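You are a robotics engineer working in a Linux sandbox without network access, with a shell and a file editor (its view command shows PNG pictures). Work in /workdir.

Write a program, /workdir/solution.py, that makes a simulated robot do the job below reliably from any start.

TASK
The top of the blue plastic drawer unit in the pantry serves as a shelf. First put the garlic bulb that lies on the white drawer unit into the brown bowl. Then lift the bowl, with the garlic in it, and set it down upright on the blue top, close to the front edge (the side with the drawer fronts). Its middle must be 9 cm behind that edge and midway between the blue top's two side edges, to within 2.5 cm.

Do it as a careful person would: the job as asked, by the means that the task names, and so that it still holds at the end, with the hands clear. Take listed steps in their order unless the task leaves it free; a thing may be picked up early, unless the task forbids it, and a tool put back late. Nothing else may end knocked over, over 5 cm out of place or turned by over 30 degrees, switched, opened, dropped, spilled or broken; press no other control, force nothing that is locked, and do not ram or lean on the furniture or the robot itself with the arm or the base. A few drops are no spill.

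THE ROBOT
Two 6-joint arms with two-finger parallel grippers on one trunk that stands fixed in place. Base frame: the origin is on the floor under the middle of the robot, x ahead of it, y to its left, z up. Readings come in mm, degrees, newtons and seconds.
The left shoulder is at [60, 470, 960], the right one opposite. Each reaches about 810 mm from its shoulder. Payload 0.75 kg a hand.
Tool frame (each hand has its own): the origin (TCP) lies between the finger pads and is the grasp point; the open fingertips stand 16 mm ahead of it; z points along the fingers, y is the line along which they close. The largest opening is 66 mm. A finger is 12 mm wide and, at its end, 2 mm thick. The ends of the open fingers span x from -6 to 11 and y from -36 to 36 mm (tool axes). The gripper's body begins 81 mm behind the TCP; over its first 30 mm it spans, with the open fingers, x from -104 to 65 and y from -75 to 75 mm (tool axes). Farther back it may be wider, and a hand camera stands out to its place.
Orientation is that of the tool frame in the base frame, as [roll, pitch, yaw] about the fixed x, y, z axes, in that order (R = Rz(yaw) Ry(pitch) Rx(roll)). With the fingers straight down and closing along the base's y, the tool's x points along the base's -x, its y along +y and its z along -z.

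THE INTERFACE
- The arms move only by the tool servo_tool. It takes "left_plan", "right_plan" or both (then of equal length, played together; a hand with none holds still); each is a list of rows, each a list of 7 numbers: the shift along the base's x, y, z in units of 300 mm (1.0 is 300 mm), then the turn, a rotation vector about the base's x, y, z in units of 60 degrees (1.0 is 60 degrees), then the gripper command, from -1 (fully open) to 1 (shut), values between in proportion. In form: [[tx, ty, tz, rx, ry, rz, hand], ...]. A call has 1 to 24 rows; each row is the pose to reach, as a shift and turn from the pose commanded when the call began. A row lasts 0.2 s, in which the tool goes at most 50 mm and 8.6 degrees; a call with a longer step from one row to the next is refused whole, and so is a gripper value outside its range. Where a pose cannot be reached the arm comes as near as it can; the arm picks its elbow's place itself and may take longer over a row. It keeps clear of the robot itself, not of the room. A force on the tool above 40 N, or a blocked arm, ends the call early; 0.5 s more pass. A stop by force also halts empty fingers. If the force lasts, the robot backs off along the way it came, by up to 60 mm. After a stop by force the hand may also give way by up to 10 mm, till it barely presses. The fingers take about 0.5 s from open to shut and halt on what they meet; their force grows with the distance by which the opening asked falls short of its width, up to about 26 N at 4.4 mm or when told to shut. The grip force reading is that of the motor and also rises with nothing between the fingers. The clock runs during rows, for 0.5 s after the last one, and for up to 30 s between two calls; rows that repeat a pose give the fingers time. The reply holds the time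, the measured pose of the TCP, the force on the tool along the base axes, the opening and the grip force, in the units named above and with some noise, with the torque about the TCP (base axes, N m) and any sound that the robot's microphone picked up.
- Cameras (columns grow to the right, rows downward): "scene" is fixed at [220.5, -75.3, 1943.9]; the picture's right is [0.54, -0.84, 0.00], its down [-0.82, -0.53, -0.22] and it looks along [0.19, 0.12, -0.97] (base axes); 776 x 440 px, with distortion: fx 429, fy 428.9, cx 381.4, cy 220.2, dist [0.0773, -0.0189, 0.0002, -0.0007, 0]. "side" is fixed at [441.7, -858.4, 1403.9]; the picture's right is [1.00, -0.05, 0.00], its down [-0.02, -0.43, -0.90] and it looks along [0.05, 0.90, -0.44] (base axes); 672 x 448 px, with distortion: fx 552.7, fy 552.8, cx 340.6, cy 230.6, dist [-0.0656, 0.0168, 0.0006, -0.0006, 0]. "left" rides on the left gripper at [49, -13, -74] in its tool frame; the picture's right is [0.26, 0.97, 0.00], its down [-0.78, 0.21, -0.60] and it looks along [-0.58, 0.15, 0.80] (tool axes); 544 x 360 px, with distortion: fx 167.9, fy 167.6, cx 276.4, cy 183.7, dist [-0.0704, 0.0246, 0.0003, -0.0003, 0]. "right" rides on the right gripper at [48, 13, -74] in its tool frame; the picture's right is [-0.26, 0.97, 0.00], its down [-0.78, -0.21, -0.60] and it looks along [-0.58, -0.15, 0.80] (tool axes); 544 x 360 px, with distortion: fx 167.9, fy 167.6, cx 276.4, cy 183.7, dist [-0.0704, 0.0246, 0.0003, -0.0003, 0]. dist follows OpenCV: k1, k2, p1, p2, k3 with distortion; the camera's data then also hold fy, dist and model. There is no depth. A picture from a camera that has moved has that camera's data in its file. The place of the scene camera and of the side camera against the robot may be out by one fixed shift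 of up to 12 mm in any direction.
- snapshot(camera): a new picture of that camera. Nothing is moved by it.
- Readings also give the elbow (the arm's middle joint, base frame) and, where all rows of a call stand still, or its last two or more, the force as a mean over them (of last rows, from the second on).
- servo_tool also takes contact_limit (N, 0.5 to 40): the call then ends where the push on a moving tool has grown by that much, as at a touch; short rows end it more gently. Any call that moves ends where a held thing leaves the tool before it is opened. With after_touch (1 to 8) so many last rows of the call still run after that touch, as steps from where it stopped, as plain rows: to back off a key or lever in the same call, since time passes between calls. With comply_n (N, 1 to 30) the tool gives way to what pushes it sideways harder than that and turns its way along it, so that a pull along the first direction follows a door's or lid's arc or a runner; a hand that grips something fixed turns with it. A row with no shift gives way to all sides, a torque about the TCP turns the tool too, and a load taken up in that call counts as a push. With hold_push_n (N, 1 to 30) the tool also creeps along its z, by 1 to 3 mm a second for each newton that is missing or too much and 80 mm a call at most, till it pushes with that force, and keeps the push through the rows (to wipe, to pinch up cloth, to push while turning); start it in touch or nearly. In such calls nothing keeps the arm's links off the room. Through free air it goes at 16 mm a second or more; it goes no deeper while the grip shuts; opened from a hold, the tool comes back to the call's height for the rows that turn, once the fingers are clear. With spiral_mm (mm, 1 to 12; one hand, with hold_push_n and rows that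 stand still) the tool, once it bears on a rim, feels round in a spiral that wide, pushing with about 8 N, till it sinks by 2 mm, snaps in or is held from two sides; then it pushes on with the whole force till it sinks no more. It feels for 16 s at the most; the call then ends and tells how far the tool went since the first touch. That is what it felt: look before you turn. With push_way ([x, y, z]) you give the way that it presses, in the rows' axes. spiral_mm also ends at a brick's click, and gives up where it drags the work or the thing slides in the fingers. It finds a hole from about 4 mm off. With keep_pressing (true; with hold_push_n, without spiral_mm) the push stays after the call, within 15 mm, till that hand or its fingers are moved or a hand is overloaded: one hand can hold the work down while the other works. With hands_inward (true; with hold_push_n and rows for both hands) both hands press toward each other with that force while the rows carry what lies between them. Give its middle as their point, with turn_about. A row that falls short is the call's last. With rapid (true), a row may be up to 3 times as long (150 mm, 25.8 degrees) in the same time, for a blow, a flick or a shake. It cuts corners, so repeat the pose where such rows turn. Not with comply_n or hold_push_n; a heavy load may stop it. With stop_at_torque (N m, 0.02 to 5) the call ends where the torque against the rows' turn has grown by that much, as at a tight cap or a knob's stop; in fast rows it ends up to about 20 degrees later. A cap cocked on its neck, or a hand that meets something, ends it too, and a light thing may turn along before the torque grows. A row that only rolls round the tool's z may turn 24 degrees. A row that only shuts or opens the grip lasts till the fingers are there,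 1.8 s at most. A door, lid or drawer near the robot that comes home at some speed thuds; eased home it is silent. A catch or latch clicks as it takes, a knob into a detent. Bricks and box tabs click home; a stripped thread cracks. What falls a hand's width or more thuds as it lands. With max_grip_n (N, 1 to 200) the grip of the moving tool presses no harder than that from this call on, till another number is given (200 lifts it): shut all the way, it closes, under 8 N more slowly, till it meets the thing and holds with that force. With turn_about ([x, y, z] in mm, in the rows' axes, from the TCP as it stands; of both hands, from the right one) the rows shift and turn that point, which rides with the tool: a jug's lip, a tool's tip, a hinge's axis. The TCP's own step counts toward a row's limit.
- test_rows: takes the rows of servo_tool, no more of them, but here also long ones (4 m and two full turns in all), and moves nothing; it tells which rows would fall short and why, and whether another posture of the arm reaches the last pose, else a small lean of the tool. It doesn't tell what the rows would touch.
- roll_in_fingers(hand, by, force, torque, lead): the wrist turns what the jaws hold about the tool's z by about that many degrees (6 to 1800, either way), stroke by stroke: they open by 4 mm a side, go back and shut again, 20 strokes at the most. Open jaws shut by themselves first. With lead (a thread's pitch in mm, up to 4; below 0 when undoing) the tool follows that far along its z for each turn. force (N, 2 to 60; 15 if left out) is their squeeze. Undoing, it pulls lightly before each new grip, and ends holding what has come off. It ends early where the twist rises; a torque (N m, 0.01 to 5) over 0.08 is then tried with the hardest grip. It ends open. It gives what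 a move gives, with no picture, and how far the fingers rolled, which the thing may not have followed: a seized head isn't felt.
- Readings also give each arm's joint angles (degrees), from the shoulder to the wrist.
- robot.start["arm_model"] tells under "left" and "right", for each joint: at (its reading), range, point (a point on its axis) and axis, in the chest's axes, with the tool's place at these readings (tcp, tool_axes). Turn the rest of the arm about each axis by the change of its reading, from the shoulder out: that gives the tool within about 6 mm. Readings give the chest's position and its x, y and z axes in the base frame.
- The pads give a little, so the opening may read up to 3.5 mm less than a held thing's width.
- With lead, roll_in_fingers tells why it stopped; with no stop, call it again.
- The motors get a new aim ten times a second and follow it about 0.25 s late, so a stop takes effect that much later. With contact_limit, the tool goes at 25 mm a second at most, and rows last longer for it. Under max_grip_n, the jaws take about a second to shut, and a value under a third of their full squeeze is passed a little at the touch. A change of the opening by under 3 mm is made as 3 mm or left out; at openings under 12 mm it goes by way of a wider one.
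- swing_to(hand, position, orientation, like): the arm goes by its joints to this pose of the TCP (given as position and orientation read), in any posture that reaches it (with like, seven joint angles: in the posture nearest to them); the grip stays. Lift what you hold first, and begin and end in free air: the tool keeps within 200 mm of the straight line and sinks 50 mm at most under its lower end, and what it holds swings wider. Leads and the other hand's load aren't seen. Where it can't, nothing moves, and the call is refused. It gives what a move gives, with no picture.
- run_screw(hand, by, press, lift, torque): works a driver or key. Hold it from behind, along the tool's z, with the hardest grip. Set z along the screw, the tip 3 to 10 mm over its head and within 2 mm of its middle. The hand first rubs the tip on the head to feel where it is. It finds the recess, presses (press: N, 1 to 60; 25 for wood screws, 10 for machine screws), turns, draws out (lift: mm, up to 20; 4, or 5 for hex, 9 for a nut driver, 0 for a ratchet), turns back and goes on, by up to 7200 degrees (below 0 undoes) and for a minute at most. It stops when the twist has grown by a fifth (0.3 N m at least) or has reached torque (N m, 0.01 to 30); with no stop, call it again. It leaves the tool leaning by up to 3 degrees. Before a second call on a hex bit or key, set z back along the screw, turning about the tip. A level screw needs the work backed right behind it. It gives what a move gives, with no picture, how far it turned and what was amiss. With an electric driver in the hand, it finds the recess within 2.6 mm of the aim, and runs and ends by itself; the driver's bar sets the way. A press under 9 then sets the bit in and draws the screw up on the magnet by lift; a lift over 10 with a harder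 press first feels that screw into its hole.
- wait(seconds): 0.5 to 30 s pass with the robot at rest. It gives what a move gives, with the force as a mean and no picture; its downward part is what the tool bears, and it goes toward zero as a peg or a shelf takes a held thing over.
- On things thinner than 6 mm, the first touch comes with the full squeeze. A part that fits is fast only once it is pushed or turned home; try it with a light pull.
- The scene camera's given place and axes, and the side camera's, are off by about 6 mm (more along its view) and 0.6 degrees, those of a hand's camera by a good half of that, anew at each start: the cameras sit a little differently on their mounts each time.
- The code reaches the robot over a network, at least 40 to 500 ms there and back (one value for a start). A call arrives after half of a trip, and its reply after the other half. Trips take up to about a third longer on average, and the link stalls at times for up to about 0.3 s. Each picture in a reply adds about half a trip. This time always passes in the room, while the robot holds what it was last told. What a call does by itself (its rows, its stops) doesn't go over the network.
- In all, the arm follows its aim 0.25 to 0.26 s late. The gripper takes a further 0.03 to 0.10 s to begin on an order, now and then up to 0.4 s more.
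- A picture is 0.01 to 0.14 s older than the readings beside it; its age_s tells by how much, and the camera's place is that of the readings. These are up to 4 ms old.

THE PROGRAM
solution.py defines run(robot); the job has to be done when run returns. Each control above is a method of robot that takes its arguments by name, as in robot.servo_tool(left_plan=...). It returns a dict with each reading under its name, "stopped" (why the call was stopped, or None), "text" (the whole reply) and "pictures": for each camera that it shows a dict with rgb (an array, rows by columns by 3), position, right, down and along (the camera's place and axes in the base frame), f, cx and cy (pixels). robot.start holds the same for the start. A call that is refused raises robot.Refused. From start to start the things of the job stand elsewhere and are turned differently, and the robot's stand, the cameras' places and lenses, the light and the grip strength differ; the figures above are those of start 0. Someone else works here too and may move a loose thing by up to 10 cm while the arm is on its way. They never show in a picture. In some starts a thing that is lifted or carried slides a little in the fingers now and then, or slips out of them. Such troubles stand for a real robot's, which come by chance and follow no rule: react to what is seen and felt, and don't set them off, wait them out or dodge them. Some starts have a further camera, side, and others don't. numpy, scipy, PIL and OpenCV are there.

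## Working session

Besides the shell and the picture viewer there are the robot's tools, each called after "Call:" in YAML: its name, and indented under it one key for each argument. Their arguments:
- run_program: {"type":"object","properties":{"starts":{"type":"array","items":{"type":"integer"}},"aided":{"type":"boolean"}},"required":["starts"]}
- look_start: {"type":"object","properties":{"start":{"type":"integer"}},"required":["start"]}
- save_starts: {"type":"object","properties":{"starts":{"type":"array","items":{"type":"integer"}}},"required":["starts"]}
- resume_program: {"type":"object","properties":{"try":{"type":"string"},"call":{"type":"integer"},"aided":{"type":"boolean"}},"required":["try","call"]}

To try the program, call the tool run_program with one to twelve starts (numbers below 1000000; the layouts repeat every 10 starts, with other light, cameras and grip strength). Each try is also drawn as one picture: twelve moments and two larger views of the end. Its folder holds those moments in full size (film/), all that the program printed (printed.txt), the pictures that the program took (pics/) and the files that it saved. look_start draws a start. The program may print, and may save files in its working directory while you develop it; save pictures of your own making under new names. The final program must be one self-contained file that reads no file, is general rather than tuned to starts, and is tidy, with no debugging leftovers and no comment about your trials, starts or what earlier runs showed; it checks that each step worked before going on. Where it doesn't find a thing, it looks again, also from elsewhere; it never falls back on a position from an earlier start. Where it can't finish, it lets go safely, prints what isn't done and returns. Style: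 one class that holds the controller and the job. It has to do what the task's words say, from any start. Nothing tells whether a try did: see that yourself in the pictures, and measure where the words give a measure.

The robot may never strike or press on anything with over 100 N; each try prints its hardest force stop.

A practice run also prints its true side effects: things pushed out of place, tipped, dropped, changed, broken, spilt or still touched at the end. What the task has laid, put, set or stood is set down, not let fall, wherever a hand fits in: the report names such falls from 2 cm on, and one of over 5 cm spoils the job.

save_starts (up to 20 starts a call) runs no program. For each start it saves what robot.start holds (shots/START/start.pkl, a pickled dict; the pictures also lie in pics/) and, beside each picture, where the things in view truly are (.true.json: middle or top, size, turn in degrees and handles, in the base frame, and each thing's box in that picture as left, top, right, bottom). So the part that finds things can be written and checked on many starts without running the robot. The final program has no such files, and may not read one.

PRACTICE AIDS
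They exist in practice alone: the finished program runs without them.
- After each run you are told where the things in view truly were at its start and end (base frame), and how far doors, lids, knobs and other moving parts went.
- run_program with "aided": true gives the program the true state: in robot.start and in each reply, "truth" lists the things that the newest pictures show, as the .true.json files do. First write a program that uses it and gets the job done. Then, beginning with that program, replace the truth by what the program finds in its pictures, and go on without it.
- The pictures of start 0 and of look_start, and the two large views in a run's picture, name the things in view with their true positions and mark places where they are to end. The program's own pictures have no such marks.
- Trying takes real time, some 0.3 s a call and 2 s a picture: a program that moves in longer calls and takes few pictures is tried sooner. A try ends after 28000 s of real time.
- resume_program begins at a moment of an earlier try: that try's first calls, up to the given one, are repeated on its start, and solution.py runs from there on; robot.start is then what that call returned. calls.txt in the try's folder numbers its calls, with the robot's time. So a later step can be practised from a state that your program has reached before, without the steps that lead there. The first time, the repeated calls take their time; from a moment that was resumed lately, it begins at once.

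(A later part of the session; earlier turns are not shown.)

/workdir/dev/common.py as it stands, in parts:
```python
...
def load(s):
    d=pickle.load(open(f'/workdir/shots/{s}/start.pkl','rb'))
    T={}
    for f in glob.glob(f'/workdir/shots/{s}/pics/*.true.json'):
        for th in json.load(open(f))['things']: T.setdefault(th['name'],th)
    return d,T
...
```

Call:
run_program:
  starts: [20,21,23,24,25,26,27,29]
  aided: true

```text
start 20: the program ran to its end; ended at 86 s after 84 calls; force stops 0; side effects: none; picture: runs/006_start20/film.png
truly, at the start (base frame, mm): garlic bulb middle [602.0, 263.0, 898.0], turned 59.0 degrees; dessert bowl middle [436.0, 281.0, 907.0], turned 178.0 degrees; party drawers top top [495.0, -120.0, 880.0], turned -90.0 degrees; pantry window lever middle [650.0, -685.0, 1327.0], turned to 25.0 degrees (shut 0.0, open 60.0)
truly, at the end (base frame, mm): garlic bulb middle [383.0, -96.0, 904.0], turned -28.0 degrees; dessert bowl middle [384.0, -112.0, 907.0], turned 138.0 degrees; party drawers top top [495.0, -120.0, 880.0], turned -90.0 degrees
truly, parts that move: pantry window lever turns from 0 (shut) to 60 (open) degrees: 25 at the start, 25 to 25 on the way, 25 at the end; top drawer tower drawer slides from 0 (shut) to 304 (open) mm: -0 at the start, -0 to -0 on the way, -0 at the end; top party drawers party drawer slides from 0 (shut) to 304 (open) mm: 0 at the start, 0 to 0 on the way, 0 at the end; second drawer tower drawer slides from 0 (shut) to 304 (open) mm: 0 at the start, 0 to 0 on the way, 0 at the end; second party drawers party drawer slides from 0 (shut) to 304 (open) mm: 0 at the start, 0 to 0 on the way, 0 at the end
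]
SNAP r_up [379.6 307.7 953.3] 2.4 [('garlic ', [426.0, 284.0, 934.0], 2), ('dessert', [431.0, 281.0, 938.0], 2)]
   go 0 [2.  1.9 7.4] 1.6 [49.5, 7.3, 0.0, 104.4, -4.2, 41.9, -82.0] [-8.7, 10.7, -4.3]
SNAP r_mid [369.1 122.9 960.4] 2.4 [('garlic ', [407.0, 85.0, 942.0], 2), ('dessert', [411.0, 82.0, 947.0], 2)]
   go 0 [ 1.6  0.6 -2.7] 0.4 [60.7, 38.6, 0.0, 56.2, 0.0, 60.4, -90.0] [-10.8, 20.7, -4.5]
   go 1 [ 0.7 -1.1 -1. ] 0.3 [60.9, 38.9, 0.0, 55.3, 0.0, 61.0, -90.1] [-11.3, 20.9, -6.2]
SNAP r_over [360.  -69.5 952. ] 2.4 [('garlic ', [384.0, -115.0, 934.0], 2), ('dessert', [387.0, -119.0, 938.0], 2)]
   go 0 [ 0.5 -1.3  0.8] 0.2 [60.9, 39.0, 0.0, 58.1, 0.1, 57.8, -90.1] [4.1, -6.4, 4.3]
   lower [360.  -70.  934.7] 3.1 [3.1, -5.9, 4.9] 2.4 [('garlic ', [384.0, -115.0, 917.0], 1), ('dessert', [387.0, -120.0, 921.0], 1)]
   lower [359.6 -69.  929.4] 5.3 [4.3, -6.7, 5.3] 2.4 [('garlic ', [384.0, -114.0, 912.0], 1), ('dessert', [387.0, -119.0, 916.0], 1)]
   lower [359.  -69.5 927. ] 2.4 [0.2, 1.2, 4.3] 2.4 [('garlic ', [383.0, -115.0, 909.0], 2), ('dessert', [386.0, -119.0, 913.0], 2)]
   lower [357.8 -71.  922. ] 5.0 [0.3, -1.6, 4.2] 2.4 [('garlic ', [382.0, -116.0, 904.0], 1), ('dessert', [385.0, -121.0, 908.0], 1)]
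   lower [359.2 -71.7 920.9] 1.1 [1.9, -3.5, 5.8] 2.4 [('garlic ', [383.0, -117.0, 903.0], 1), ('dessert', [386.0, -122.0, 908.0], 1)]
   lower [360.3 -72.3 919.2] 1.7 [7.4, -14.0, 12.5] 2.4 [('garlic ', [384.0, -118.0, 903.0], 1), ('dessert', [387.0, -123.0, 907.0], 1)]
   lower [360.3 -72.1 919.2] 0.0 [7.4, -16.5, 13.1] 2.4 [('garlic ', [384.0, -118.0, 903.0], 1), ('dessert', [387.0, -123.0, 907.0], 1)]
SNAP r_down [360.3 -72.1 919.2] 2.4 [('garlic ', [384.0, -118.0, 903.0], 1), ('dessert', [387.0, -123.0, 907.0], 1)]
jaws 24 24.5 0.1
SNAP r_rel [359.9 -72.7 919. ] 24.5 [('garlic ', [384.0, -119.0, 902.0], 0), ('dessert', [387.0, -123.0, 907.0], 0)]
   go 0 [  1.1   5.  -32.5] 0.7 [60.8, 31.8, 0.0, 68.1, 0.0, 55.8, -90.4] [10.3, -20.5, -0.3]
   go 1 [ 1.4  2.8 -3.6] 1.1 [60.9, 31.8, 0.0, 62.5, -0.2, 61.9, -89.8] [0.8, 1.9, -7.0]
SNAP r_out [346.9 -44.  978.8] 24.5 [('garlic ', [383.0, -96.0, 904.0], 31), ('dessert', [384.0, -112.0, 907.0], 0)]
   go 0 [ 1.8 -4.7 22.7] 4.5 [23.5, -22.6, 0.0, 94.7, -3.6, 110.8, 21.8] [1.0, -1.7, -7.5]
   go 1 [-0.5  1.   6.3] 0.7 [18.9, -26.3, 0.0, 100.7, 0.1, 105.2, 19.5] [8.4, -3.4, 8.6]
SNAP end [ 259.5  401.  1136.3] 24.5 [('garlic ', [383.0, -96.0, 904.0], 31), ('dessert', [384.0, -112.0, 907.0], 0)]

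start 21: the program ran to its end; ended at 77 s after 85 calls; force stops 0; side effects: none; picture: runs/006_start21/film.png
truly, at the start (base frame, mm): garlic bulb middle [672.0, 250.0, 898.0], turned 56.0 degrees; dessert bowl middle [504.0, 188.0, 907.0], turned 23.0 degrees; party drawers top top [545.0, -120.0, 880.0], turned -90.0 degrees; milk powder tin middle [467.0, 224.0, 725.0], turned 106.0 degrees; top drawer tower drawer middle [537.0, 300.0, 729.0], slid to -0.0 (shut 0.0, open 304.0); top party drawers party drawer middle [537.0, -120.0, 729.0], slid to 0.0 (shut 0.0, open 304.0)
truly, at the end (base frame, mm): garlic bulb middle [419.0, -115.0, 902.0], turned 37.0 degrees; dessert bowl middle [428.0, -121.0, 907.0], turned -16.0 degrees; party drawers top top [545.0, -120.0, 880.0], turned -90.0 degrees
truly, parts that move: top drawer tower drawer slides from 0 (shut) to 304 (open) mm: -0 at the start, -0 to -0 on the way, -0 at the end; top party drawers party drawer slides from 0 (shut) to 304 (open) mm: 0 at the start, 0 to 0 on the way, 0 at the end; second drawer tower drawer slides from 0 (shut) to 304 (open) mm: 0 at the start, 0 to 0 on the way, 0 at the end; second party drawers party drawer slides from 0 (shut) to 304 (open) mm: 0 at the start, 0 to 0 on the way, 0 at the end
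1.  -18.7] 1.9 [33.0, 11.1, 0.0, 103.5, -0.1, 42.3, -89.9] [1.1, 0.6, -10.4]
   go 1 [ 0.3 -0.7  0.7] 0.4 [33.0, 9.2, 0.0, 102.6, 0.1, 43.5, -90.3] [1.8, -1.0, -8.9]
SNAP r_up [452.8 214.4 953.7] 2.2 [('garlic ', [475.0, 176.0, 933.0], 36), ('dessert', [497.0, 173.0, 937.0], 7)]
   go 0 [ 1.8  0.4 13.5] 2.1 [47.4, 20.5, 0.0, 84.1, -1.8, 48.3, -86.7] [-11.6, 12.4, -4.3]
   go 1 [ 0.1 -0.7  2.2] 0.2 [47.6, 22.2, 0.0, 83.1, -1.7, 49.8, -86.7] [-9.3, 10.4, -2.7]
SNAP r_mid [428.5  72.7 955.2] 2.2 [('garlic ', [443.0, 30.0, 933.0], 37), ('dessert', [464.0, 22.0, 937.0], 8)]
   go 0 [ 0.2  2.2 -5.1] 0.5 [57.1, 45.8, 0.0, 43.7, 0.4, 65.8, -90.2] [-15.1, 22.8, -5.9]
   go 1 [ 0.6 -1.2  0.5] 0.1 [57.4, 46.4, 0.0, 41.6, 0.0, 66.9, -90.1] [-15.5, 25.9, -6.3]
SNAP r_over [406.8 -71.5 953.5] 2.2 [('garlic ', [414.0, -117.0, 930.0], 37), ('dessert', [432.0, -128.0, 934.0], 8)]
   go 0 [ 0.2 -1.4  0.6] 0.1 [57.4, 46.6, 0.0, 44.3, -0.1, 64.2, -90.0] [6.1, -8.7, 4.3]
   lower [405.9 -71.5 932.5] 5.1 [6.5, -8.0, 4.6] 2.2 [('garlic ', [412.0, -117.0, 909.0], 37), ('dessert', [431.0, -128.0, 913.0], 8)]
   lower [406.3 -72.7 930. ] 2.5 [6.5, -9.7, 7.4] 2.2 [('garlic ', [413.0, -118.0, 908.0], 38), ('dessert', [432.0, -129.0, 912.0], 8)]
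   lower [409.3 -71.8 924.5] 5.5 [12.7, -19.1, 10.2] 2.5 [('garlic ', [415.0, -117.0, 905.0], 35), ('dessert', [433.0, -129.0, 909.0], 4)]
   lower [409.3 -71.5 923.9] 0.6 [8.3, -9.5, 5.6] 2.5 [('garlic ', [415.0, -117.0, 905.0], 35), ('dessert', [433.0, -128.0, 909.0], 4)]
   lower [408.5 -71.2 923.7] 0.2 [7.8, -9.1, 8.0] 2.5 [('garlic ', [415.0, -117.0, 905.0], 35), ('dessert', [433.0, -128.0, 909.0], 4)]
SNAP r_down [408.5 -71.2 923.7] 2.5 [('garlic ', [415.0, -117.0, 905.0], 35), ('dessert', [433.0, -128.0, 909.0], 4)]
jaws 24 24.5 0.2
SNAP r_rel [402.1 -71.6 919.3] 24.5 [('garlic ', [424.0, -122.0, 902.0], 0), ('dessert', [433.0, -129.0, 907.0], 0)]
   go 0 [  0.9  -3.3 -24.4] 2.1 [57.8, 39.3, 0.0, 53.0, 0.0, 64.7, -90.1] [14.1, -22.1, 0.9]
   go 1 [-0.4  1.7 -1. ] 0.6 [57.9, 36.6, 0.0, 53.7, -0.6, 65.2, -89.3] [14.3, -23.6, 4.1]
SNAP r_out [385.7 -45.  981.7] 24.5 [('garlic ', [419.0, -115.0, 902.0], 0), ('dessert', [428.0, -121.0, 907.0], 0)]
   go 0 [ 2.8 -2.9 22.4] 4.0 [22.7, -23.0, 0.0, 95.1, -3.4, 110.1, 20.9] [1.7, -1.1, -5.8]
   go 1 [-1.7  1.4  4.4] 0.9 [19.0, -26.2, 0.0, 101.0, 0.2, 105.5, 19.8] [7.2, -3.6, 9.0]
SNAP end [ 258.3  401.4 1134.4] 24.5 [('garlic ', [419.0, -115.0, 902.0], 0), ('dessert', [428.0, -121.0, 907.0], 0)]

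start 23: the program ran to its end; ended at 97 s after 80 calls; force stops 0; side effects: none; picture: runs/006_start23/film.png
truly, at the start (base frame, mm): garlic bulb middle [647.0, 134.0, 898.0], turned -55.0 degrees; dessert bowl middle [416.0, 210.0, 907.0], turned 10.0 degrees; party drawers top top [495.0, -120.0, 880.0], turned -90.0 degrees; milk powder tin middle [417.0, 224.0, 725.0], turned 106.0 degrees; top drawer tower drawer middle [487.0, 300.0, 729.0], slid to -0.0 (shut 0.0, open 304.0); top party drawers party drawer middle [487.0, -120.0, 729.0], slid to 0.0 (shut 0.0, open 304.0); milk powder tin middle [566.0, 375.0, 725.0], turned 94.0 degrees
truly, at the end (base frame, mm): garlic bulb middle [381.0, -103.0, 902.0], turned -98.0 degrees; dessert bowl middle [386.0, -116.0, 907.0], turned -14.0 degrees; party drawers top top [495.0, -120.0, 880.0], turned -90.0 degrees
truly, parts that move: top drawer tower drawer slides from 0 (shut) to 304 (open) mm: -0 at the start, -0 to -0 on the way, -0 at the end; top party drawers party drawer slides from 0 (shut) to 304 (open) mm: 0 at the start, 0 to 0 on the way, 0 at the end; second drawer tower drawer slides from 0 (shut) to 304 (open) mm: 0 at the start, 0 to 0 on the way, 0 at the end; second party drawers party drawer slides from 0 (shut) to 304 (open) mm: 0 at the start, 0 to 0 on the way, 0 at the end
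2.8 -19.8] 2.7 [36.5, -3.8, 0.0, 122.8, 0.3, 38.8, -90.1] [0.4, 0.1, -12.1]
   go 1 [ 0.8  0.6 -0.4] 0.4 [36.5, -5.7, 0.0, 121.5, -0.5, 39.5, -89.8] [1.2, 1.0, -11.3]
SNAP r_up [368.4 242.7 952.6] 1.7 [('garlic ', [403.0, 219.0, 930.0], 2), ('dessert', [414.0, 209.0, 934.0], 2)]
   go 0 [ 3.3  0.8 12.1] 1.7 [51.7, 11.1, 0.0, 98.3, -1.7, 44.0, -85.8] [-10.6, 14.5, -4.7]
   go 1 [ 0.  -2.2  4.3] 0.9 [52.4, 12.1, 0.0, 98.1, -2.3, 44.1, -85.5] [-1.5, 3.3, 1.3]
SNAP r_mid [362.6  85.6 957.3] 1.7 [('garlic ', [391.0, 56.0, 933.0], 1), ('dessert', [400.0, 43.0, 937.0], 1)]
   go 0 [ 0.1  3.1 -8.8] 1.0 [60.9, 38.5, 0.0, 57.5, -0.4, 59.9, -89.6] [-14.1, 24.9, -5.9]
   go 1 [ 1.  -1.4 -1.5] 0.3 [60.9, 39.0, 0.0, 55.3, 0.1, 61.0, -90.0] [-11.8, 22.5, -4.7]
SNAP r_over [360.3 -69.8 951.5] 1.7 [('garlic ', [384.0, -115.0, 929.0], 33), ('dessert', [387.0, -118.0, 931.0], 2)]
   go 0 [-0.1 -2.2  2.7] 0.5 [60.9, 39.1, 0.0, 57.6, 0.3, 58.2, -90.6] [5.2, -10.1, 5.2]
   lower [359.4 -69.9 932.6] 7.1 [6.6, -10.8, 5.0] 1.7 [('garlic ', [384.0, -115.0, 910.0], 33), ('dessert', [386.0, -118.0, 912.0], 1)]
   lower [358.3 -71.  930.5] 2.1 [5.9, -8.0, 4.1] 1.7 [('garlic ', [383.0, -116.0, 908.0], 32), ('dessert', [386.0, -119.0, 911.0], 1)]
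   lower [358.3 -70.4 927.4] 3.1 [-8.2, 15.6, -1.6] 1.7 [('garlic ', [383.0, -116.0, 905.0], 33), ('dessert', [386.0, -118.0, 907.0], 1)]
   lower [359.1 -70.8 925.9] 1.5 [-6.5, 11.7, 2.6] 1.7 [('garlic ', [384.0, -116.0, 904.0], 32), ('dessert', [386.0, -119.0, 907.0], 0)]
   lower [359.6 -71.6 925.6] 0.3 [-0.7, 0.7, 7.9] 1.7 [('garlic ', [384.0, -117.0, 904.0], 31), ('dessert', [387.0, -120.0, 907.0], 0)]
SNAP r_down [359.6 -71.6 925.6] 1.7 [('garlic ', [384.0, -117.0, 904.0], 31), ('dessert', [387.0, -120.0, 907.0], 0)]
jaws 24 23.8 0.1
SNAP r_rel [360.8 -71.8 925.8] 23.8 [('garlic ', [384.0, -118.0, 904.0], 31), ('dessert', [387.0, -120.0, 907.0], 0)]
   go 0 [  0.9  -0.3 -31.6] 2.8 [61.0, 34.0, 0.0, 62.3, -0.2, 61.5, -89.7] [9.4, -14.9, -2.9]
   go 1 [-1.   0.4 -4.1] 0.9 [61.2, 31.6, 0.0, 61.7, -0.6, 62.5, -89.5] [0.6, 1.7, -9.6]
SNAP r_out [345.4 -45.5 985.1] 23.8 [('garlic ', [381.0, -103.0, 902.0], 0), ('dessert', [386.0, -116.0, 907.0], 0)]
   go 0 [ 2.1 -1.8 28.1] 4.5 [22.8, -22.5, 0.0, 93.6, -3.8, 111.7, 20.8] [-0.1, -0.8, -10.2]
   go 1 [0.8 0.2 5.2] 0.6 [19.3, -25.7, 0.0, 100.5, -0.2, 105.3, 19.8] [10.2, -4.2, 9.8]
SNAP end [ 260.8  400.2 1135.2] 23.8 [('garlic ', [381.0, -103.0, 902.0], 0), ('dessert', [386.0, -116.0, 907.0], 0)]

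start 24: the program ran to its end; ended at 78 s after 80 calls; force stops 0; side effects: none; picture: runs/006_start24/film.png
truly, at the start (base frame, mm): garlic bulb middle [585.0, 205.0, 898.0], turned -135.0 degrees; dessert bowl middle [423.0, 259.0, 907.0], turned 71.0 degrees; party drawers top top [495.0, -120.0, 880.0], turned -90.0 degrees; top drawer tower drawer middle [487.0, 300.0, 729.0], slid to -0.0 (shut 0.0, open 304.0); milk powder tin middle [417.0, 224.0, 725.0], turned 106.0 degrees; top party drawers party drawer middle [487.0, -120.0, 729.0], slid to 0.0 (shut 0.0, open 304.0); milk powder tin middle [566.0, 375.0, 725.0], turned 94.0 degrees
truly, at the end (base frame, mm): garlic bulb middle [383.0, -115.0, 902.0], turned 167.0 degrees; dessert bowl middle [386.0, -119.0, 907.0], turned 43.0 degrees; party drawers top top [495.0, -120.0, 880.0], turned -90.0 degrees
truly, parts that move: top drawer tower drawer slides from 0 (shut) to 304 (open) mm: -0 at the start, -0 to -0 on the way, -0 at the end; top party drawers party drawer slides from 0 (shut) to 304 (open) mm: 0 at the start, 0 to 0 on the way, 0 at the end; second drawer tower drawer slides from 0 (shut) to 304 (open) mm: 0 at the start, 0 to 0 on the way, 0 at the end; second party drawers party drawer slides from 0 (shut) to 304 (open) mm: 0 at the start, 0 to 0 on the way, 0 at the end
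ert', [424.0, 259.0, 908.0], 2)]
   go 0 [ -3.5   1.7 -16.1] 2.3 [30.4, -7.7, 0.0, 126.4, 0.0, 38.7, -90.2] [0.8, 0.9, -11.2]
   go 1 [-0.6 -0.3 -1. ] 0.5 [30.3, -9.4, 0.0, 125.5, 0.3, 39.3, -90.2] [0.5, -2.4, -8.6]
SNAP r_up [372.5 286.5 952. ] 1.8 [('garlic ', [420.0, 259.0, 933.0], 1), ('dessert', [423.0, 258.0, 937.0], 1)]
   go 0 [ 3.1  3.  11.1] 1.8 [50.1, 8.0, 0.0, 102.8, -3.3, 42.6, -83.4] [-9.4, 12.4, -3.6]
   go 1 [-0.2 -0.8  0.4] 0.3 [50.8, 9.6, 0.0, 102.3, -3.4, 43.0, -82.7] [-8.6, 12.0, -3.4]
SNAP r_mid [364.5 109.9 953.4] 1.8 [('garlic ', [402.0, 84.0, 935.0], 38), ('dessert', [406.0, 68.0, 938.0], 1)]
   go 0 [ 2.6 -0.4 -4.8] 0.4 [60.7, 39.1, 0.0, 55.7, 0.2, 60.6, -90.4] [-12.9, 23.7, -5.0]
   go 1 [-0.5 -2.4 -5.1] 0.5 [61.0, 39.3, 0.0, 55.5, 0.1, 60.7, -90.1] [2.2, -3.9, 0.4]
   go 2 [-0.7 -0.6 -8.6] 0.9 [61.0, 39.3, 0.0, 56.1, -0.1, 60.6, -90.1] [11.1, -20.3, 2.4]
SNAP r_over [358.6 -69.  944.4] 1.8 [('garlic ', [385.0, -116.0, 923.0], 1), ('dessert', [388.0, -120.0, 927.0], 1)]
   go 0 [-0.9  0.8 -7.7] 0.7 [61.0, 39.2, 0.0, 59.0, -0.2, 57.4, -89.8] [13.3, -26.5, 0.8]
   go 1 [-1.5  0.8 -5.8] 0.7 [61.0, 39.1, 0.0, 59.0, 0.0, 57.6, -89.9] [6.3, -12.7, -4.9]
   lower [359.8 -69.2 930.7] 0.5 [15.0, -26.2, -0.8] 1.8 [('garlic ', [386.0, -117.0, 910.0], 1), ('dessert', [389.0, -121.0, 914.0], 1)]
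   lower [358.8 -66.5 925.6] 5.1 [13.9, -25.8, -1.5] 1.8 [('garlic ', [386.0, -114.0, 905.0], 1), ('dessert', [388.0, -118.0, 909.0], 1)]
   lower [358.  -67.  924.1] 1.5 [11.2, -19.7, -1.1] 1.8 [('garlic ', [385.0, -114.0, 904.0], 1), ('dessert', [387.0, -118.0, 908.0], 1)]
   lower [357.  -67.3 924.2] -0.1 [-0.8, 0.7, -5.2] 1.8 [('garlic ', [384.0, -115.0, 904.0], 1), ('dessert', [386.0, -119.0, 908.0], 1)]
SNAP r_down [357.  -67.3 924.2] 1.8 [('garlic ', [383.0, -115.0, 904.0], 1), ('dessert', [386.0, -119.0, 908.0], 1)]
jaws 24 23.8 0.0
SNAP r_rel [356.7 -67.1 924.4] 23.8 [('garlic ', [383.0, -115.0, 902.0], 0), ('dessert', [386.0, -119.0, 907.0], 0)]
   go 0 [ 2.3 -4.9 -4.2] 0.4 [61.1, 30.8, 0.0, 63.5, 0.0, 60.4, -89.8] [9.4, -17.6, -0.2]
SNAP r_out [344.6 -46.1 983.6] 23.8 [('garlic ', [383.0, -115.0, 902.0], 0), ('dessert', [386.0, -119.0, 907.0], 0)]
   go 0 [ 2.5 -0.3 21.3] 3.6 [21.6, -23.1, 0.0, 95.4, -2.8, 110.2, 20.1] [1.9, -1.8, -6.5]
   go 1 [-0.3  0.9  5.5] 0.4 [19.1, -26.0, 0.0, 100.7, 0.0, 105.4, 19.4] [9.6, -4.1, 9.7]
SNAP end [ 259.7  400.9 1135.5] 23.8 [('garlic ', [383.0, -115.0, 902.0], 0), ('dessert', [386.0, -119.0, 907.0], 0)]

start 25: the program ran to its end; ended at 97 s after 84 calls; force stops 0; side effects: none; picture: runs/006_start25/film.png
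truly, at the start (base frame, mm): garlic bulb middle [591.0, 320.0, 898.0], turned 90.0 degrees; dessert bowl middle [441.0, 311.0, 907.0], turned 161.0 degrees; party drawers top top [495.0, -70.0, 880.0], turned -90.0 degrees; pantry window lever middle [650.0, -635.0, 1327.0], turned to 25.0 degrees (shut 0.0, open 60.0)
truly, at the end (base frame, mm): garlic bulb middle [407.0, -42.0, 904.0], turned 2.0 degrees; dessert bowl middle [395.0, -59.0, 907.0], turned 135.0 degrees; party drawers top top [495.0, -70.0, 880.0], turned -90.0 degrees; pantry window lever middle [650.0, -635.0, 1327.0], turned to 25.0 degrees (shut 0.0, open 60.0)
truly, parts that move: pantry window lever turns from 0 (shut) to 60 (open) degrees: 25 at the start, 25 to 25 on the way, 25 at the end; top drawer tower drawer slides from 0 (shut) to 304 (open) mm: -0 at the start, -0 to -0 on the way, -0 at the end; top party drawers party drawer slides from 0 (shut) to 304 (open) mm: 0 at the start, 0 to 0 on the way, 0 at the end; second drawer tower drawer slides from 0 (shut) to 304 (open) mm: 0 at the start, 0 to 0 on the way, 0 at the end; second party drawers party drawer slides from 0 (shut) to 304 (open) mm: 0 at the start, 0 to 0 on the way, 0 at the end
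02.0], 0), ('dessert', [443.0, 316.0, 907.0], 0)]
jaws 0 2.1 33.2
SNAP r_held [389.9 337.3 923.2] 2.1 [('garlic ', [446.0, 346.0, 905.0], 31), ('dessert', [445.0, 326.0, 908.0], 3)]
   go 0 [ -6.1   2.6 -16.1] 3.0 [21.8, -9.6, 0.0, 128.1, 0.2, 39.5, -90.0] [-0.8, -0.8, -12.7]
   go 1 [-0.4  0.9 -1.5] 0.6 [21.8, -11.1, 0.0, 127.4, 0.0, 39.0, -89.7] [-0.3, 1.5, -8.5]
SNAP r_up [387.9 338.9 951.5] 1.8 [('garlic ', [443.0, 349.0, 930.0], 30), ('dessert', [443.0, 328.0, 934.0], 3)]
   go 0 [4.2 2.2 9.1] 1.9 [45.3, 2.6, 0.0, 110.3, -3.6, 40.3, -82.6] [-10.5, 10.5, -5.3]
   go 1 [0.2 0.2 0.5] 0.3 [45.9, 3.8, 0.0, 110.0, -3.6, 41.4, -82.6] [-10.2, 11.8, -4.7]
SNAP r_mid [370.7 161.4 953.5] 1.8 [('garlic ', [428.0, 153.0, 926.0], 32), ('dessert', [421.0, 134.0, 930.0], 5)]
   go 0 [ 1.9 -0.7 -4.1] 0.6 [58.6, 29.2, 0.0, 72.7, -0.1, 53.6, -89.9] [-10.8, 18.8, -4.5]
   go 1 [ 0.9 -3.6 -3.7] 0.2 [58.9, 29.2, 0.0, 72.7, -0.3, 53.0, -89.9] [8.2, -11.8, 3.3]
   go 2 [-0.4 -1.8 -6.6] 0.5 [58.9, 29.2, 0.0, 73.2, -0.3, 53.0, -89.8] [10.1, -15.8, 0.0]
SNAP r_over [357.  -21.4 946.4] 1.8 [('garlic ', [408.0, -45.0, 920.0], 32), ('dessert', [396.0, -61.0, 924.0], 5)]
   go 0 [-2.1  0.6 -1.2] 0.6 [58.8, 29.2, 0.0, 75.3, 0.1, 51.2, -90.1] [10.3, -19.0, 1.1]
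   lower [356.1 -18.7 931.2] 4.6 [13.2, -19.8, 2.0] 1.8 [('garlic ', [408.0, -43.0, 906.0], 33), ('dessert', [395.0, -59.0, 910.0], 5)]
   lower [355.8 -18.3 930.1] 1.1 [11.3, -18.1, 4.4] 1.8 [('garlic ', [408.0, -43.0, 906.0], 33), ('dessert', [395.0, -58.0, 910.0], 5)]
   lower [355.8 -18.3 929.9] 0.2 [10.2, -15.3, 4.5] 1.8 [('garlic ', [408.0, -43.0, 906.0], 33), ('dessert', [395.0, -58.0, 910.0], 5)]
SNAP r_down [355.8 -18.3 929.9] 1.8 [('garlic ', [408.0, -43.0, 906.0], 33), ('dessert', [395.0, -58.0, 910.0], 5)]
jaws 24 23.7 0.1
SNAP r_rel [354.3 -17.6 928.2] 23.7 [('garlic ', [407.0, -42.0, 904.0], 32), ('dessert', [395.0, -59.0, 907.0], 0)]
   go 0 [ 2.1 -3.6 -9.7] 0.6 [58.9, 21.7, 0.0, 78.5, 0.0, 55.4, -89.9] [6.4, -11.3, -1.6]
   go 1 [-0.  0. -1.] 0.6 [58.9, 20.6, 0.0, 78.5, 0.0, 56.5, -89.9] [4.9, -9.0, -4.1]
SNAP r_out [338.9   7.7 990.6] 23.7 [('garlic ', [407.0, -42.0, 904.0], 32), ('dessert', [395.0, -59.0, 907.0], 0)]
   go 0 [ 1.1  0.1 17.1] 4.1 [21.8, -23.2, 0.0, 96.3, -2.9, 110.0, 20.3] [-0.2, -0.8, -9.9]
   go 1 [1.3 0.  6.6] 1.0 [19.1, -25.9, 0.0, 100.4, 0.1, 105.1, 20.0] [9.2, -4.3, 10.2]
SNAP end [ 261.3  400.  1136.6] 23.7 [('garlic ', [407.0, -42.0, 904.0], 32), ('dessert', [395.0, -59.0, 907.0], 0)]

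start 26: the program ran to its end; ended at 71 s after 75 calls; force stops 0; side effects: none; picture: runs/006_start26/film.png
truly, at the start (base frame, mm): garlic bulb middle [700.0, 313.0, 898.0], turned -114.0 degrees; dessert bowl middle [452.0, 290.0, 907.0], turned 22.0 degrees; party drawers top top [545.0, -70.0, 880.0], turned -90.0 degrees; top party drawers party drawer middle [537.0, -70.0, 729.0], slid to 0.0 (shut 0.0, open 304.0)
truly, at the end (base frame, mm): garlic bulb middle [424.0, -62.0, 904.0], turned -172.0 degrees; dessert bowl middle [433.0, -81.0, 907.0], turned -10.0 degrees; party drawers top top [545.0, -70.0, 880.0], turned -90.0 degrees
truly, parts that move: top party drawers party drawer slides from 0 (shut) to 304 (open) mm: 0 at the start, 0 to 0 on the way, 0 at the end; top drawer tower drawer slides from 0 (shut) to 304 (open) mm: -0 at the start, -0 to -0 on the way, -0 at the end; second drawer tower drawer slides from 0 (shut) to 304 (open) mm: 0 at the start, 0 to 0 on the way, 0 at the end; second party drawers party drawer slides from 0 (shut) to 304 (open) mm: 0 at the start, 0 to 0 on the way, 0 at the end
 313.9 924.9] 36.3 [('garlic ', [436.0, 288.0, 902.0], 0), ('dessert', [451.0, 287.0, 907.0], 0)]
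jaws 0 2.0 24.0
SNAP r_held [397.2 314.1 923.7] 2.0 [('garlic ', [439.0, 288.0, 906.0], 4), ('dessert', [454.0, 288.0, 911.0], 4)]
   go 0 [ -1.7   1.7 -16.6] 2.3 [25.0, -5.5, 0.0, 124.1, -0.1, 38.7, -90.0] [3.7, -1.2, -8.2]
   go 1 [ 0.6 -0.4 -0.3] 0.3 [25.0, -7.6, 0.0, 123.5, 0.4, 39.1, -90.2] [0.8, -1.0, -11.9]
SNAP r_up [398.2 311.6 952.7] 2.0 [('garlic ', [440.0, 285.0, 936.0], 5), ('dessert', [454.0, 286.0, 941.0], 5)]
   go 0 [1.7 0.5 9.8] 1.7 [44.4, 8.0, 0.0, 103.1, -3.3, 42.4, -83.4] [-10.6, 11.1, -3.4]
SNAP r_mid [401.  147.  962.8] 2.0 [('garlic ', [433.0, 115.0, 944.0], 37), ('dessert', [448.0, 100.0, 949.0], 6)]
   go 0 [ 4.3  2.3 -3. ] 0.2 [54.5, 34.6, 0.0, 63.4, 0.1, 57.1, -90.7] [-13.3, 19.5, -3.9]
   go 1 [-0.6 -2.2 -1.9] 0.5 [55.2, 34.9, 0.0, 62.7, 0.0, 57.6, -90.4] [-13.3, 20.8, -5.3]
SNAP r_over [403.6 -23.9 951.1] 2.0 [('garlic ', [428.0, -69.0, 923.0], 35), ('dessert', [438.0, -88.0, 927.0], 5)]
   go 0 [-1.5 -1.1  3.2] 0.3 [55.2, 34.8, 0.0, 65.1, 0.1, 55.1, -90.2] [4.5, -6.2, 5.3]
   lower [403.1 -22.1 936.4] 3.8 [3.0, -4.5, 5.0] 2.0 [('garlic ', [428.0, -67.0, 908.0], 35), ('dessert', [438.0, -86.0, 913.0], 5)]
   lower [402.6 -23.1 933.4] 3.0 [2.6, -3.1, 5.7] 2.0 [('garlic ', [428.0, -68.0, 906.0], 35), ('dessert', [437.0, -87.0, 910.0], 5)]
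   lower [403.1 -24.1 931.7] 1.7 [-0.4, 0.3, 5.7] 2.0 [('garlic ', [429.0, -70.0, 906.0], 37), ('dessert', [438.0, -89.0, 911.0], 7)]
   lower [402.1 -23.4 930.7] 1.0 [-11.3, 16.6, 3.2] 2.0 [('garlic ', [428.0, -69.0, 906.0], 38), ('dessert', [437.0, -88.0, 912.0], 9)]
SNAP r_down [402.1 -23.4 930.7] 2.0 [('garlic ', [428.0, -70.0, 906.0], 38), ('dessert', [437.0, -88.0, 912.0], 9)]
jaws 24 24.2 0.1
SNAP r_rel [401.1 -22.6 922.5] 24.2 [('garlic ', [429.0, -71.0, 904.0], 32), ('dessert', [438.0, -90.0, 907.0], 1)]
   go 0 [  2.3  -2.4 -21.3] 2.1 [55.3, 29.2, 0.0, 69.3, -0.1, 58.6, -89.4] [11.6, -18.0, -1.1]
   go 1 [ 0.2 -0.6 -0.5] 0.2 [55.3, 26.8, 0.0, 69.8, 0.0, 58.6, -89.8] [13.3, -19.6, 1.4]
SNAP r_out [384.3   1.  985.4] 24.0 [('garlic ', [424.0, -62.0, 904.0], 31), ('dessert', [433.0, -81.0, 907.0], 0)]
   go 0 [ 2.  -1.4 19. ] 4.0 [22.2, -23.1, 0.0, 95.9, -3.1, 109.9, 20.3] [2.9, -1.8, -8.4]
   go 1 [0.4 1.5 5.9] 0.8 [18.5, -26.0, 0.0, 100.6, 0.3, 105.3, 19.3] [9.2, -4.2, 9.8]
SNAP end [ 260.4  401.5 1135.9] 24.0 [('garlic ', [424.0, -62.0, 904.0], 31), ('dessert', [433.0, -81.0, 907.0], 0)]

start 27: the program ran to its end; ended at 66 s after 78 calls; force stops 0; side effects: none; picture: runs/006_start27/film.png
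truly, at the start (base frame, mm): garlic bulb middle [604.0, 133.0, 898.0], turned 150.0 degrees; dessert bowl middle [427.0, 249.0, 907.0], turned 88.0 degrees; party drawers top top [495.0, -120.0, 880.0], turned -90.0 degrees; milk powder tin middle [417.0, 224.0, 725.0], turned 106.0 degrees; top party drawers party drawer middle [487.0, -120.0, 729.0], slid to 0.0 (shut 0.0, open 304.0); top drawer tower drawer middle [487.0, 300.0, 729.0], slid to -0.0 (shut 0.0, open 304.0)
truly, at the end (base frame, mm): garlic bulb middle [389.0, -108.0, 902.0], turned 129.0 degrees; dessert bowl middle [392.0, -116.0, 907.0], turned 62.0 degrees; party drawers top top [495.0, -120.0, 880.0], turned -90.0 degrees
truly, parts that move: top party drawers party drawer slides from 0 (shut) to 304 (open) mm: 0 at the start, 0 to 0 on the way, 0 at the end; top drawer tower drawer slides from 0 (shut) to 304 (open) mm: -0 at the start, -0 to -0 on the way, -0 at the end; second drawer tower drawer slides from 0 (shut) to 304 (open) mm: 0 at the start, 0 to 0 on the way, 0 at the end; second party drawers party drawer slides from 0 (shut) to 304 (open) mm: 0 at the start, 0 to 0 on the way, 0 at the end
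[ -4.5   1.9 -16. ] 2.3 [31.1, -7.2, 0.0, 125.8, -0.2, 38.7, -89.8] [-0.1, -1.3, -10.4]
   go 1 [0.4 0.2 0. ] 0.6 [30.9, -8.6, 0.0, 124.5, 0.2, 39.5, -90.0] [-1.0, -0.3, -9.6]
SNAP r_up [374.8 281.5 953. ] 3.5 [('garlic ', [420.0, 261.0, 932.0], 3), ('dessert', [427.0, 257.0, 936.0], 3)]
   go 0 [2.9 2.7 8. ] 1.6 [50.2, 8.7, 0.0, 102.3, -3.0, 42.5, -83.7] [-9.6, 11.3, -4.3]
SNAP r_mid [368.4 110.6 961. ] 3.5 [('garlic ', [408.0, 80.0, 943.0], 4), ('dessert', [413.0, 73.0, 946.0], 3)]
   go 0 [ 0.7 -1.1 -4.7] 0.4 [61.0, 38.9, 0.0, 56.1, -0.4, 60.3, -89.7] [-12.4, 21.3, -5.0]
   go 1 [-0.9 -1.8 -3.8] 0.6 [61.0, 39.0, 0.0, 55.7, 0.1, 60.8, -90.2] [-8.9, 13.8, -4.5]
   go 2 [-0.3 -2.2 -5.1] 0.4 [61.0, 39.0, 0.0, 56.0, 0.2, 60.2, -90.2] [9.1, -16.7, 3.3]
SNAP r_over [359.  -70.6 947.9] 3.5 [('garlic ', [388.0, -111.0, 927.0], 3), ('dessert', [392.0, -119.0, 931.0], 3)]
   go 0 [-0.   0.3 -1.6] 0.4 [60.9, 39.0, 0.0, 58.4, 0.0, 57.9, -90.2] [9.3, -17.9, 1.6]
   lower [359.4 -67.3 927.5] 7.9 [10.4, -19.2, 1.5] 3.5 [('garlic ', [389.0, -107.0, 906.0], 3), ('dessert', [393.0, -115.0, 910.0], 3)]
   lower [360.6 -67.6 926.5] 1.0 [8.1, -15.2, 2.2] 3.5 [('garlic ', [391.0, -107.0, 905.0], 3), ('dessert', [394.0, -115.0, 910.0], 3)]
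   lower [361.1 -68.2 924. ] 2.5 [12.3, -18.7, 4.4] 3.5 [('garlic ', [391.0, -108.0, 904.0], 3), ('dessert', [395.0, -116.0, 909.0], 3)]
   lower [360.8 -68.  923.7] 0.3 [8.4, -13.4, 4.4] 3.5 [('garlic ', [391.0, -108.0, 904.0], 3), ('dessert', [395.0, -116.0, 909.0], 3)]
   lower [359.2 -67.3 923.4] 0.3 [-4.3, 8.1, 0.2] 3.5 [('garlic ', [389.0, -107.0, 904.0], 3), ('dessert', [393.0, -115.0, 908.0], 3)]
SNAP r_down [359.2 -67.3 923.4] 3.5 [('garlic ', [389.0, -107.0, 904.0], 2), ('dessert', [393.0, -115.0, 908.0], 2)]
jaws 24 23.7 0.1
SNAP r_rel [357.2 -67.3 922.8] 23.7 [('garlic ', [389.0, -108.0, 902.0], 0), ('dessert', [392.0, -116.0, 907.0], 0)]
   go 0 [  1.1  -3.1 -16.5] 1.5 [61.1, 31.9, 0.0, 63.8, -0.1, 60.7, -89.6] [11.1, -18.4, 1.1]
   go 1 [-0.4 -0.2  0.5] 0.4 [61.2, 30.0, 0.0, 64.2, -0.4, 61.1, -89.5] [11.9, -22.4, 2.7]
SNAP r_out [342.4 -41.6 986.7] 23.7 [('garlic ', [389.0, -108.0, 902.0], 0), ('dessert', [392.0, -116.0, 907.0], 0)]
   go 0 [ 0.6 -1.5 19.4] 3.6 [22.0, -23.5, 0.0, 96.0, -2.8, 109.9, 20.4] [1.0, -1.2, -9.0]
   go 1 [-0.6  1.6  5.6] 1.0 [19.2, -26.4, 0.0, 100.9, -0.3, 105.0, 19.9] [8.3, -3.1, 8.3]
SNAP end [ 259.4  401.6 1135.6] 23.7 [('garlic ', [389.0, -108.0, 902.0], 0), ('dessert', [392.0, -116.0, 907.0], 0)]

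start 29: the program ran to its end; ended at 77 s after 79 calls; force stops 0; side effects: none; picture: runs/006_start29/film.png
truly, at the start (base frame, mm): garlic bulb middle [573.0, 178.0, 898.0], turned 127.0 degrees; dessert bowl middle [436.0, 165.0, 907.0], turned -22.0 degrees; party drawers top top [545.0, -120.0, 880.0], turned -90.0 degrees; milk powder tin middle [467.0, 224.0, 725.0], turned 106.0 degrees; top drawer tower drawer middle [537.0, 300.0, 729.0], slid to -0.0 (shut 0.0, open 304.0); top party drawers party drawer middle [537.0, -120.0, 729.0], slid to 0.0 (shut 0.0, open 304.0)
truly, at the end (base frame, mm): garlic bulb middle [456.0, -119.0, 904.0], turned 60.0 degrees; dessert bowl middle [439.0, -112.0, 907.0], turned -38.0 degrees; party drawers top top [545.0, -120.0, 880.0], turned -90.0 degrees
truly, parts that move: top drawer tower drawer slides from 0 (shut) to 304 (open) mm: -0 at the start, -0 to -0 on the way, -0 at the end; top party drawers party drawer slides from 0 (shut) to 304 (open) mm: 0 at the start, 0 to 0 on the way, 0 at the end; second drawer tower drawer slides from 0 (shut) to 304 (open) mm: 0 at the start, 0 to 0 on the way, 0 at the end; second party drawers party drawer slides from 0 (shut) to 304 (open) mm: 0 at the start, 0 to 0 on the way, 0 at the end
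36.0, 165.0, 907.0], 0)]
jaws 0 2.9 33.0
SNAP r_held [392.9 199.5 923.8] 2.9 [('garlic ', [441.0, 173.0, 903.0], 0), ('dessert', [435.0, 167.0, 907.0], 0)]
   go 0 [ -1.9   2.8 -15.1] 2.3 [38.9, 3.3, 0.0, 113.2, -0.1, 40.8, -89.9] [1.2, -1.3, -9.6]
   go 1 [ 0.8  0.3 -1.5] 0.6 [39.0, 2.0, 0.0, 112.5, -0.2, 41.0, -89.7] [2.5, 0.0, -8.4]
SNAP r_up [391.  202.5 951.5] 2.5 [('garlic ', [452.0, 171.0, 928.0], 35), ('dessert', [435.0, 171.0, 931.0], 4)]
   go 0 [ 1.1  0.4 12.3] 2.2 [50.4, 17.7, 0.0, 88.8, -1.6, 46.4, -86.8] [-9.6, 12.7, -3.6]
   go 1 [ 0.6 -0.5  0.5] 0.1 [50.4, 19.4, 0.0, 87.9, -1.3, 47.7, -87.2] [-10.8, 12.6, -4.0]
SNAP r_mid [398.3  66.  953.5] 2.5 [('garlic ', [453.0, 26.0, 929.0], 35), ('dessert', [437.0, 30.0, 933.0], 3)]
   go 0 [ 1.7  0.3 -3.9] 0.5 [57.2, 46.8, 0.0, 41.6, -0.2, 67.1, -89.9] [-15.1, 24.7, -5.6]
   go 1 [ 0.5 -0.4 -3. ] 0.5 [57.3, 46.8, 0.0, 41.3, 0.2, 67.3, -90.1] [-13.9, 22.1, -6.3]
   go 2 [  0.1  -0.7 -11.2] 0.7 [57.4, 46.9, 0.0, 42.6, 0.1, 66.0, -90.3] [9.8, -13.7, 1.3]
SNAP r_over [406.3 -71.  941.8] 2.5 [('garlic ', [456.0, -118.0, 917.0], 36), ('dessert', [439.0, -112.0, 920.0], 4)]
   go 0 [-0.8 -0.1 -6.3] 0.9 [57.4, 46.9, 0.0, 44.7, 0.0, 64.2, -90.3] [17.7, -26.6, 2.5]
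   go 1 [-0.4 -0.4 -5.1] 0.4 [57.4, 46.6, 0.0, 45.3, -0.1, 63.5, -89.9] [18.2, -28.1, 1.0]
   lower [405.8 -71.2 929.2] 2.7 [18.2, -27.4, 1.6] 2.5 [('garlic ', [455.0, -119.0, 905.0], 34), ('dessert', [439.0, -112.0, 909.0], 3)]
   lower [406.  -71.1 928.2] 1.0 [12.3, -19.7, -1.2] 2.5 [('garlic ', [455.0, -119.0, 905.0], 34), ('dessert', [439.0, -112.0, 908.0], 3)]
   lower [405.9 -71.  928.3] -0.1 [11.8, -18.3, -0.3] 2.5 [('garlic ', [455.0, -119.0, 905.0], 34), ('dessert', [439.0, -112.0, 908.0], 3)]
SNAP r_down [405.9 -71.  928.3] 2.5 [('garlic ', [455.0, -119.0, 905.0], 34), ('dessert', [439.0, -112.0, 908.0], 3)]
jaws 24 23.8 0.0
SNAP r_rel [405.  -69.6 927.7] 23.8 [('garlic ', [456.0, -119.0, 904.0], 31), ('dessert', [439.0, -112.0, 907.0], 0)]
   go 0 [ 2.1 -3.2 -6.1] 0.6 [57.5, 38.2, 0.0, 50.3, -0.2, 67.1, -89.8] [3.7, -5.8, -5.2]
SNAP r_out [391.1 -47.9 985. ] 23.8 [('garlic ', [456.0, -119.0, 904.0], 31), ('dessert', [439.0, -112.0, 907.0], 0)]
   go 0 [ 2.3 -1.7 25.7] 4.3 [22.6, -22.7, 0.0, 94.2, -3.6, 111.2, 20.8] [1.2, -1.4, -6.8]
   go 1 [-0.5  1.5  4.8] 0.8 [18.9, -26.3, 0.0, 101.0, 0.0, 105.1, 19.7] [8.4, -3.9, 7.6]
SNAP end [ 259.5  401.5 1134.8] 23.8 [('garlic ', [456.0, -119.0, 904.0], 31), ('dessert', [439.0, -112.0, 907.0], 0)]
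```

```bash
cd /workdir/dev; cat > fr.py <<'E'
from common import *
from scipy.spatial.transform import Rotation as Ro
import sys
J6=[0,1,3,4,5,6]
def model(m):
    return np.radians(np.array(m['at'])[J6]), np.array(m['point'])[J6]+[0,0,960], np.array(m['axis'])[J6], np.array(m['tcp'])+[0,0,960], np.array(m['tool_axes']).T
def fk(M,q):
    at,pt,ax,tcp,R0=M; R=np.eye(3); t=np.zeros(3); P=[];A=[]
    for i in range(6):
        P.append(R@pt[i]+t); A.append(R@ax[i])
        Ri=Ro.from_rotvec(ax[i]*(q[i]-at[i])).as_matrix(); t=t+R@(pt[i]-Ri@pt[i]); R=R@Ri
    p=R@tcp+t
    return p,R@R0,np.array([np.r_[np.cross(a,p-c),a] for a,c in zip(A,P)]).T
out=[]
for s in (20,21,23,24,25,26,27,29):
    d,T=load(s); M=model(d['arm_model']['left'])
    L=pickle.load(open(f'/workdir/runs/006_start{s}/log.pkl','rb'))
    pose=lambda st:(np.array(st['left_position']),Ro.from_euler('xyz',st['left_orientation'],degrees=True).as_matrix())
    cp,cR=pose(d); qp=np.array(d['left_joint angles'])[J6]
    for e in L:
        if e['tag']!='servo' or e['hand']!='left': continue
        r=np.array(e['rows'][-1]); cp=cp+r[:3]*300; cR=Ro.from_rotvec(r[3:6]*60,degrees=True).as_matrix()@cR
        p,R=pose(e['state']); q=np.array(e['state']['left_joint angles'])[J6]
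        fp,fR,J=fk(M,np.radians(q))
        err=np.degrees(np.linalg.solve(J,np.r_[cp-p,Ro.from_matrix(cR@R.T).as_rotvec()]))
        out.append(np.r_[s,q-qp,err,q,np.linalg.norm(fp-p),p]); qp=q
o=np.array(out); np.save('/tmp/fr.npy',o)
print('fk err',o[:,19].mean(),o[:,19].max())
np.set_printoptions(precision=2,suppress=True,linewidth=200)
for s in np.unique(o[:,0]):
    k=o[o[:,0]==s]
    print(int(s),'pos',np.array([np.median(k[k[:,1+j]>.5,7+j]) for j in range(6)]),'neg',np.array([np.median(k[k[:,1+j]<-.5,7+j]) for j in range(6)]))
for j in range(6): print(j,[ (round(o[m,7+j].mean(),2),round(o[m,7+j].std(),2)) for m in (o[:,1+j]>.5,o[:,1+j]<-.5)])
k=o[o[:,0]==24]
for r in k[:0]: print(r[1:7],r[7:13])
im=np.full((600,1500,3),255,np.uint8)
for j in range(6):
    ox,oy=(j%3)*500+250,(j//3)*300+150
    cv2.line(im,(ox-240,oy),(ox+240,oy),(0,0,0)); cv2.line(im,(ox,oy-140),(ox,oy+140),(0,0,0))
    for v in (-2,-1,1,2): cv2.line(im,(ox-240,oy-50*v),(ox+240,oy-50*v),(220,220,220))
    for r in o: cv2.circle(im,(int(ox+50*np.arcsinh(r[1+j]*2)),int(oy-50*r[7+j])),2,(255,0,0) if r[20]>480 or r[21]<50 else (0,0,255),-1)
Image.fromarray(im).save('/tmp/m_a.png')
E
python3 fr.py; for s in 20 21 23 24 25 26 27 29; do echo $s; grep -h "^plan\|SNAP g_far\|SNAP b_over \|SNAP r_far\|SNAP g_held" ../runs/006_start$s/printed.txt | sed 's/np.float64//g; s/\.0//g; s/garlic /g/; s/dessert/b/'| cut -c1-110 | grep -v plan | awk '{printf "%s | ", $0} END {print ""}' | sed 's/SNAP //g; s/\[[ 0-9.]*\] [0-9.]* //g'; done
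```

```text
fk err 0.43971257498557614 1.043218507187019
20 pos [ 0.36  0.69  0.14 -0.71  0.25  1.28] neg [-0.27 -1.29 -1.05 -0.98 -0.49  0.15]
21 pos [ 0.49  0.1   1.27 -0.71 -1.61  1.21] neg [ 0.13 -2.09 -0.27 -1.3  -1.03  0.46]
23 pos [ 0.54  0.63  0.83 -0.72 -0.07  1.15] neg [ 0.13 -1.7  -1.07 -1.23 -0.13  0.74]
24 pos [ 0.6   0.69  0.86 -0.6  -0.    1.58] neg [-0.16 -1.5  -0.79 -1.3  -0.26  0.18]
25 pos [ 0.66  0.72  0.57 -0.51  0.11  0.63] neg [-0.05 -1.27 -1.34 -0.91 -0.43  0.41]
26 pos [ 0.51  0.68 -0.01 -0.66 -0.34  1.28] neg [ 0.33 -1.32 -1.32 -1.44 -0.47  0.62]
27 pos [ 0.53  0.6   0.89 -0.49 -0.24  1.26] neg [ 0.27 -1.32 -1.04 -1.45 -0.48  0.5 ]
29 pos [  0.03  13.63 -21.87  -0.44   8.16  -0.49] neg [  2.92  11.87 -23.39  -1.09   7.23  -0.35]
0 [(np.float64(0.42), np.float64(0.62)), (np.float64(0.2), np.float64(1.58))]
1 [(np.float64(5.48), np.float64(33.31)), (np.float64(0.43), np.float64(6.17))]
2 [(np.float64(-4.01), np.float64(16.17)), (np.float64(-11.44), np.float64(70.35))]
3 [(np.float64(-0.59), np.float64(0.81)), (np.float64(-1.05), np.float64(0.92))]
4 [(np.float64(4.63), np.float64(35.65)), (np.float64(0.6), np.float64(6.96))]
5 [(np.float64(1.05), np.float64(1.19)), (np.float64(0.61), np.float64(1.18))]
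20
g_far [('g', [602, 263, 898], 0), ('b', [436, 281, 907], 0)] | g_held [('g', [602, 263, 899], 0), ('b', [436, 281, 907], 0)] | b_over [('g', [433, 282, 979], 15), ('b', [436, 281, 907], 0)] | r_far [('g', [425, 281, 902], 0), ('b', [431, 280, 907], 0)] | 
21
g_far [('g', [672, 250, 898], 0), ('b', [504, 188, 907], 0)] | g_held [('g', [666, 245, 899], 2), ('b', [504, 188, 907], 0)] | b_over [('g', [500, 189, 979], 33), ('b', [504, 188, 907], 0)] | r_far [('g', [491, 190, 902], 0), ('b', [502, 183, 907], 0)] | 
23
g_far [('g', [647, 134, 898], 0), ('b', [416, 210, 907], 0)] | g_held [('g', [647, 133, 898], 0), ('b', [416, 210, 907], 0)] | b_over [('g', [414, 215, 981], 35), ('b', [416, 210, 907], 0)] | r_far [('g', [404, 217, 902], 0), ('b', [415, 207, 907], 0)] | 
24
g_far [('g', [585, 205, 898], 0), ('b', [423, 259, 907], 0)] | g_held [('g', [585, 202, 899], 0), ('b', [423, 259, 907], 0)] | b_over [('g', [420, 260, 980], 10), ('b', [423, 259, 907], 0)] | r_far [('g', [421, 258, 902], 0), ('b', [424, 257, 907], 0)] | 
25
g_far [('g', [591, 320, 898], 0), ('b', [441, 311, 907], 0)] | g_held [('g', [590, 321, 899], 0), ('b', [441, 311, 907], 0)] | b_over [('g', [439, 315, 976], 5), ('b', [441, 311, 907], 0)] | r_far [('g', [444, 318, 902], 0), ('b', [443, 316, 907], 0)] | 
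26
g_far [('g', [700, 313, 898], 0), ('b', [452, 290, 907], 0)] | g_held [('g', [700, 309, 899], 0), ('b', [452, 290, 907], 0)] | b_over [('g', [446, 284, 969], 34), ('b', [452, 290, 907], 0)] | r_far [('g', [436, 288, 902], 0), ('b', [451, 287, 907], 0)] | 
27
g_far [('g', [604, 133, 898], 0), ('b', [427, 249, 907], 0)] | g_held [('g', [605, 134, 899], 0), ('b', [427, 249, 907], 0)] | b_over [('g', [423, 250, 976], 20), ('b', [427, 249, 907], 0)] | r_far [('g', [417, 256, 902], 0), ('b', [425, 251, 907], 0)] | 
29
g_far [('g', [573, 178, 898], 0), ('b', [436, 165, 907], 0)] | g_held [('g', [574, 185, 900], 1), ('b', [436, 165, 907], 0)] | b_over [('g', [439, 170, 963], 2), ('b', [436, 165, 907], 0)] | r_far [('g', [443, 169, 902], 0), ('b', [436, 165, 907], 0)] | 
```

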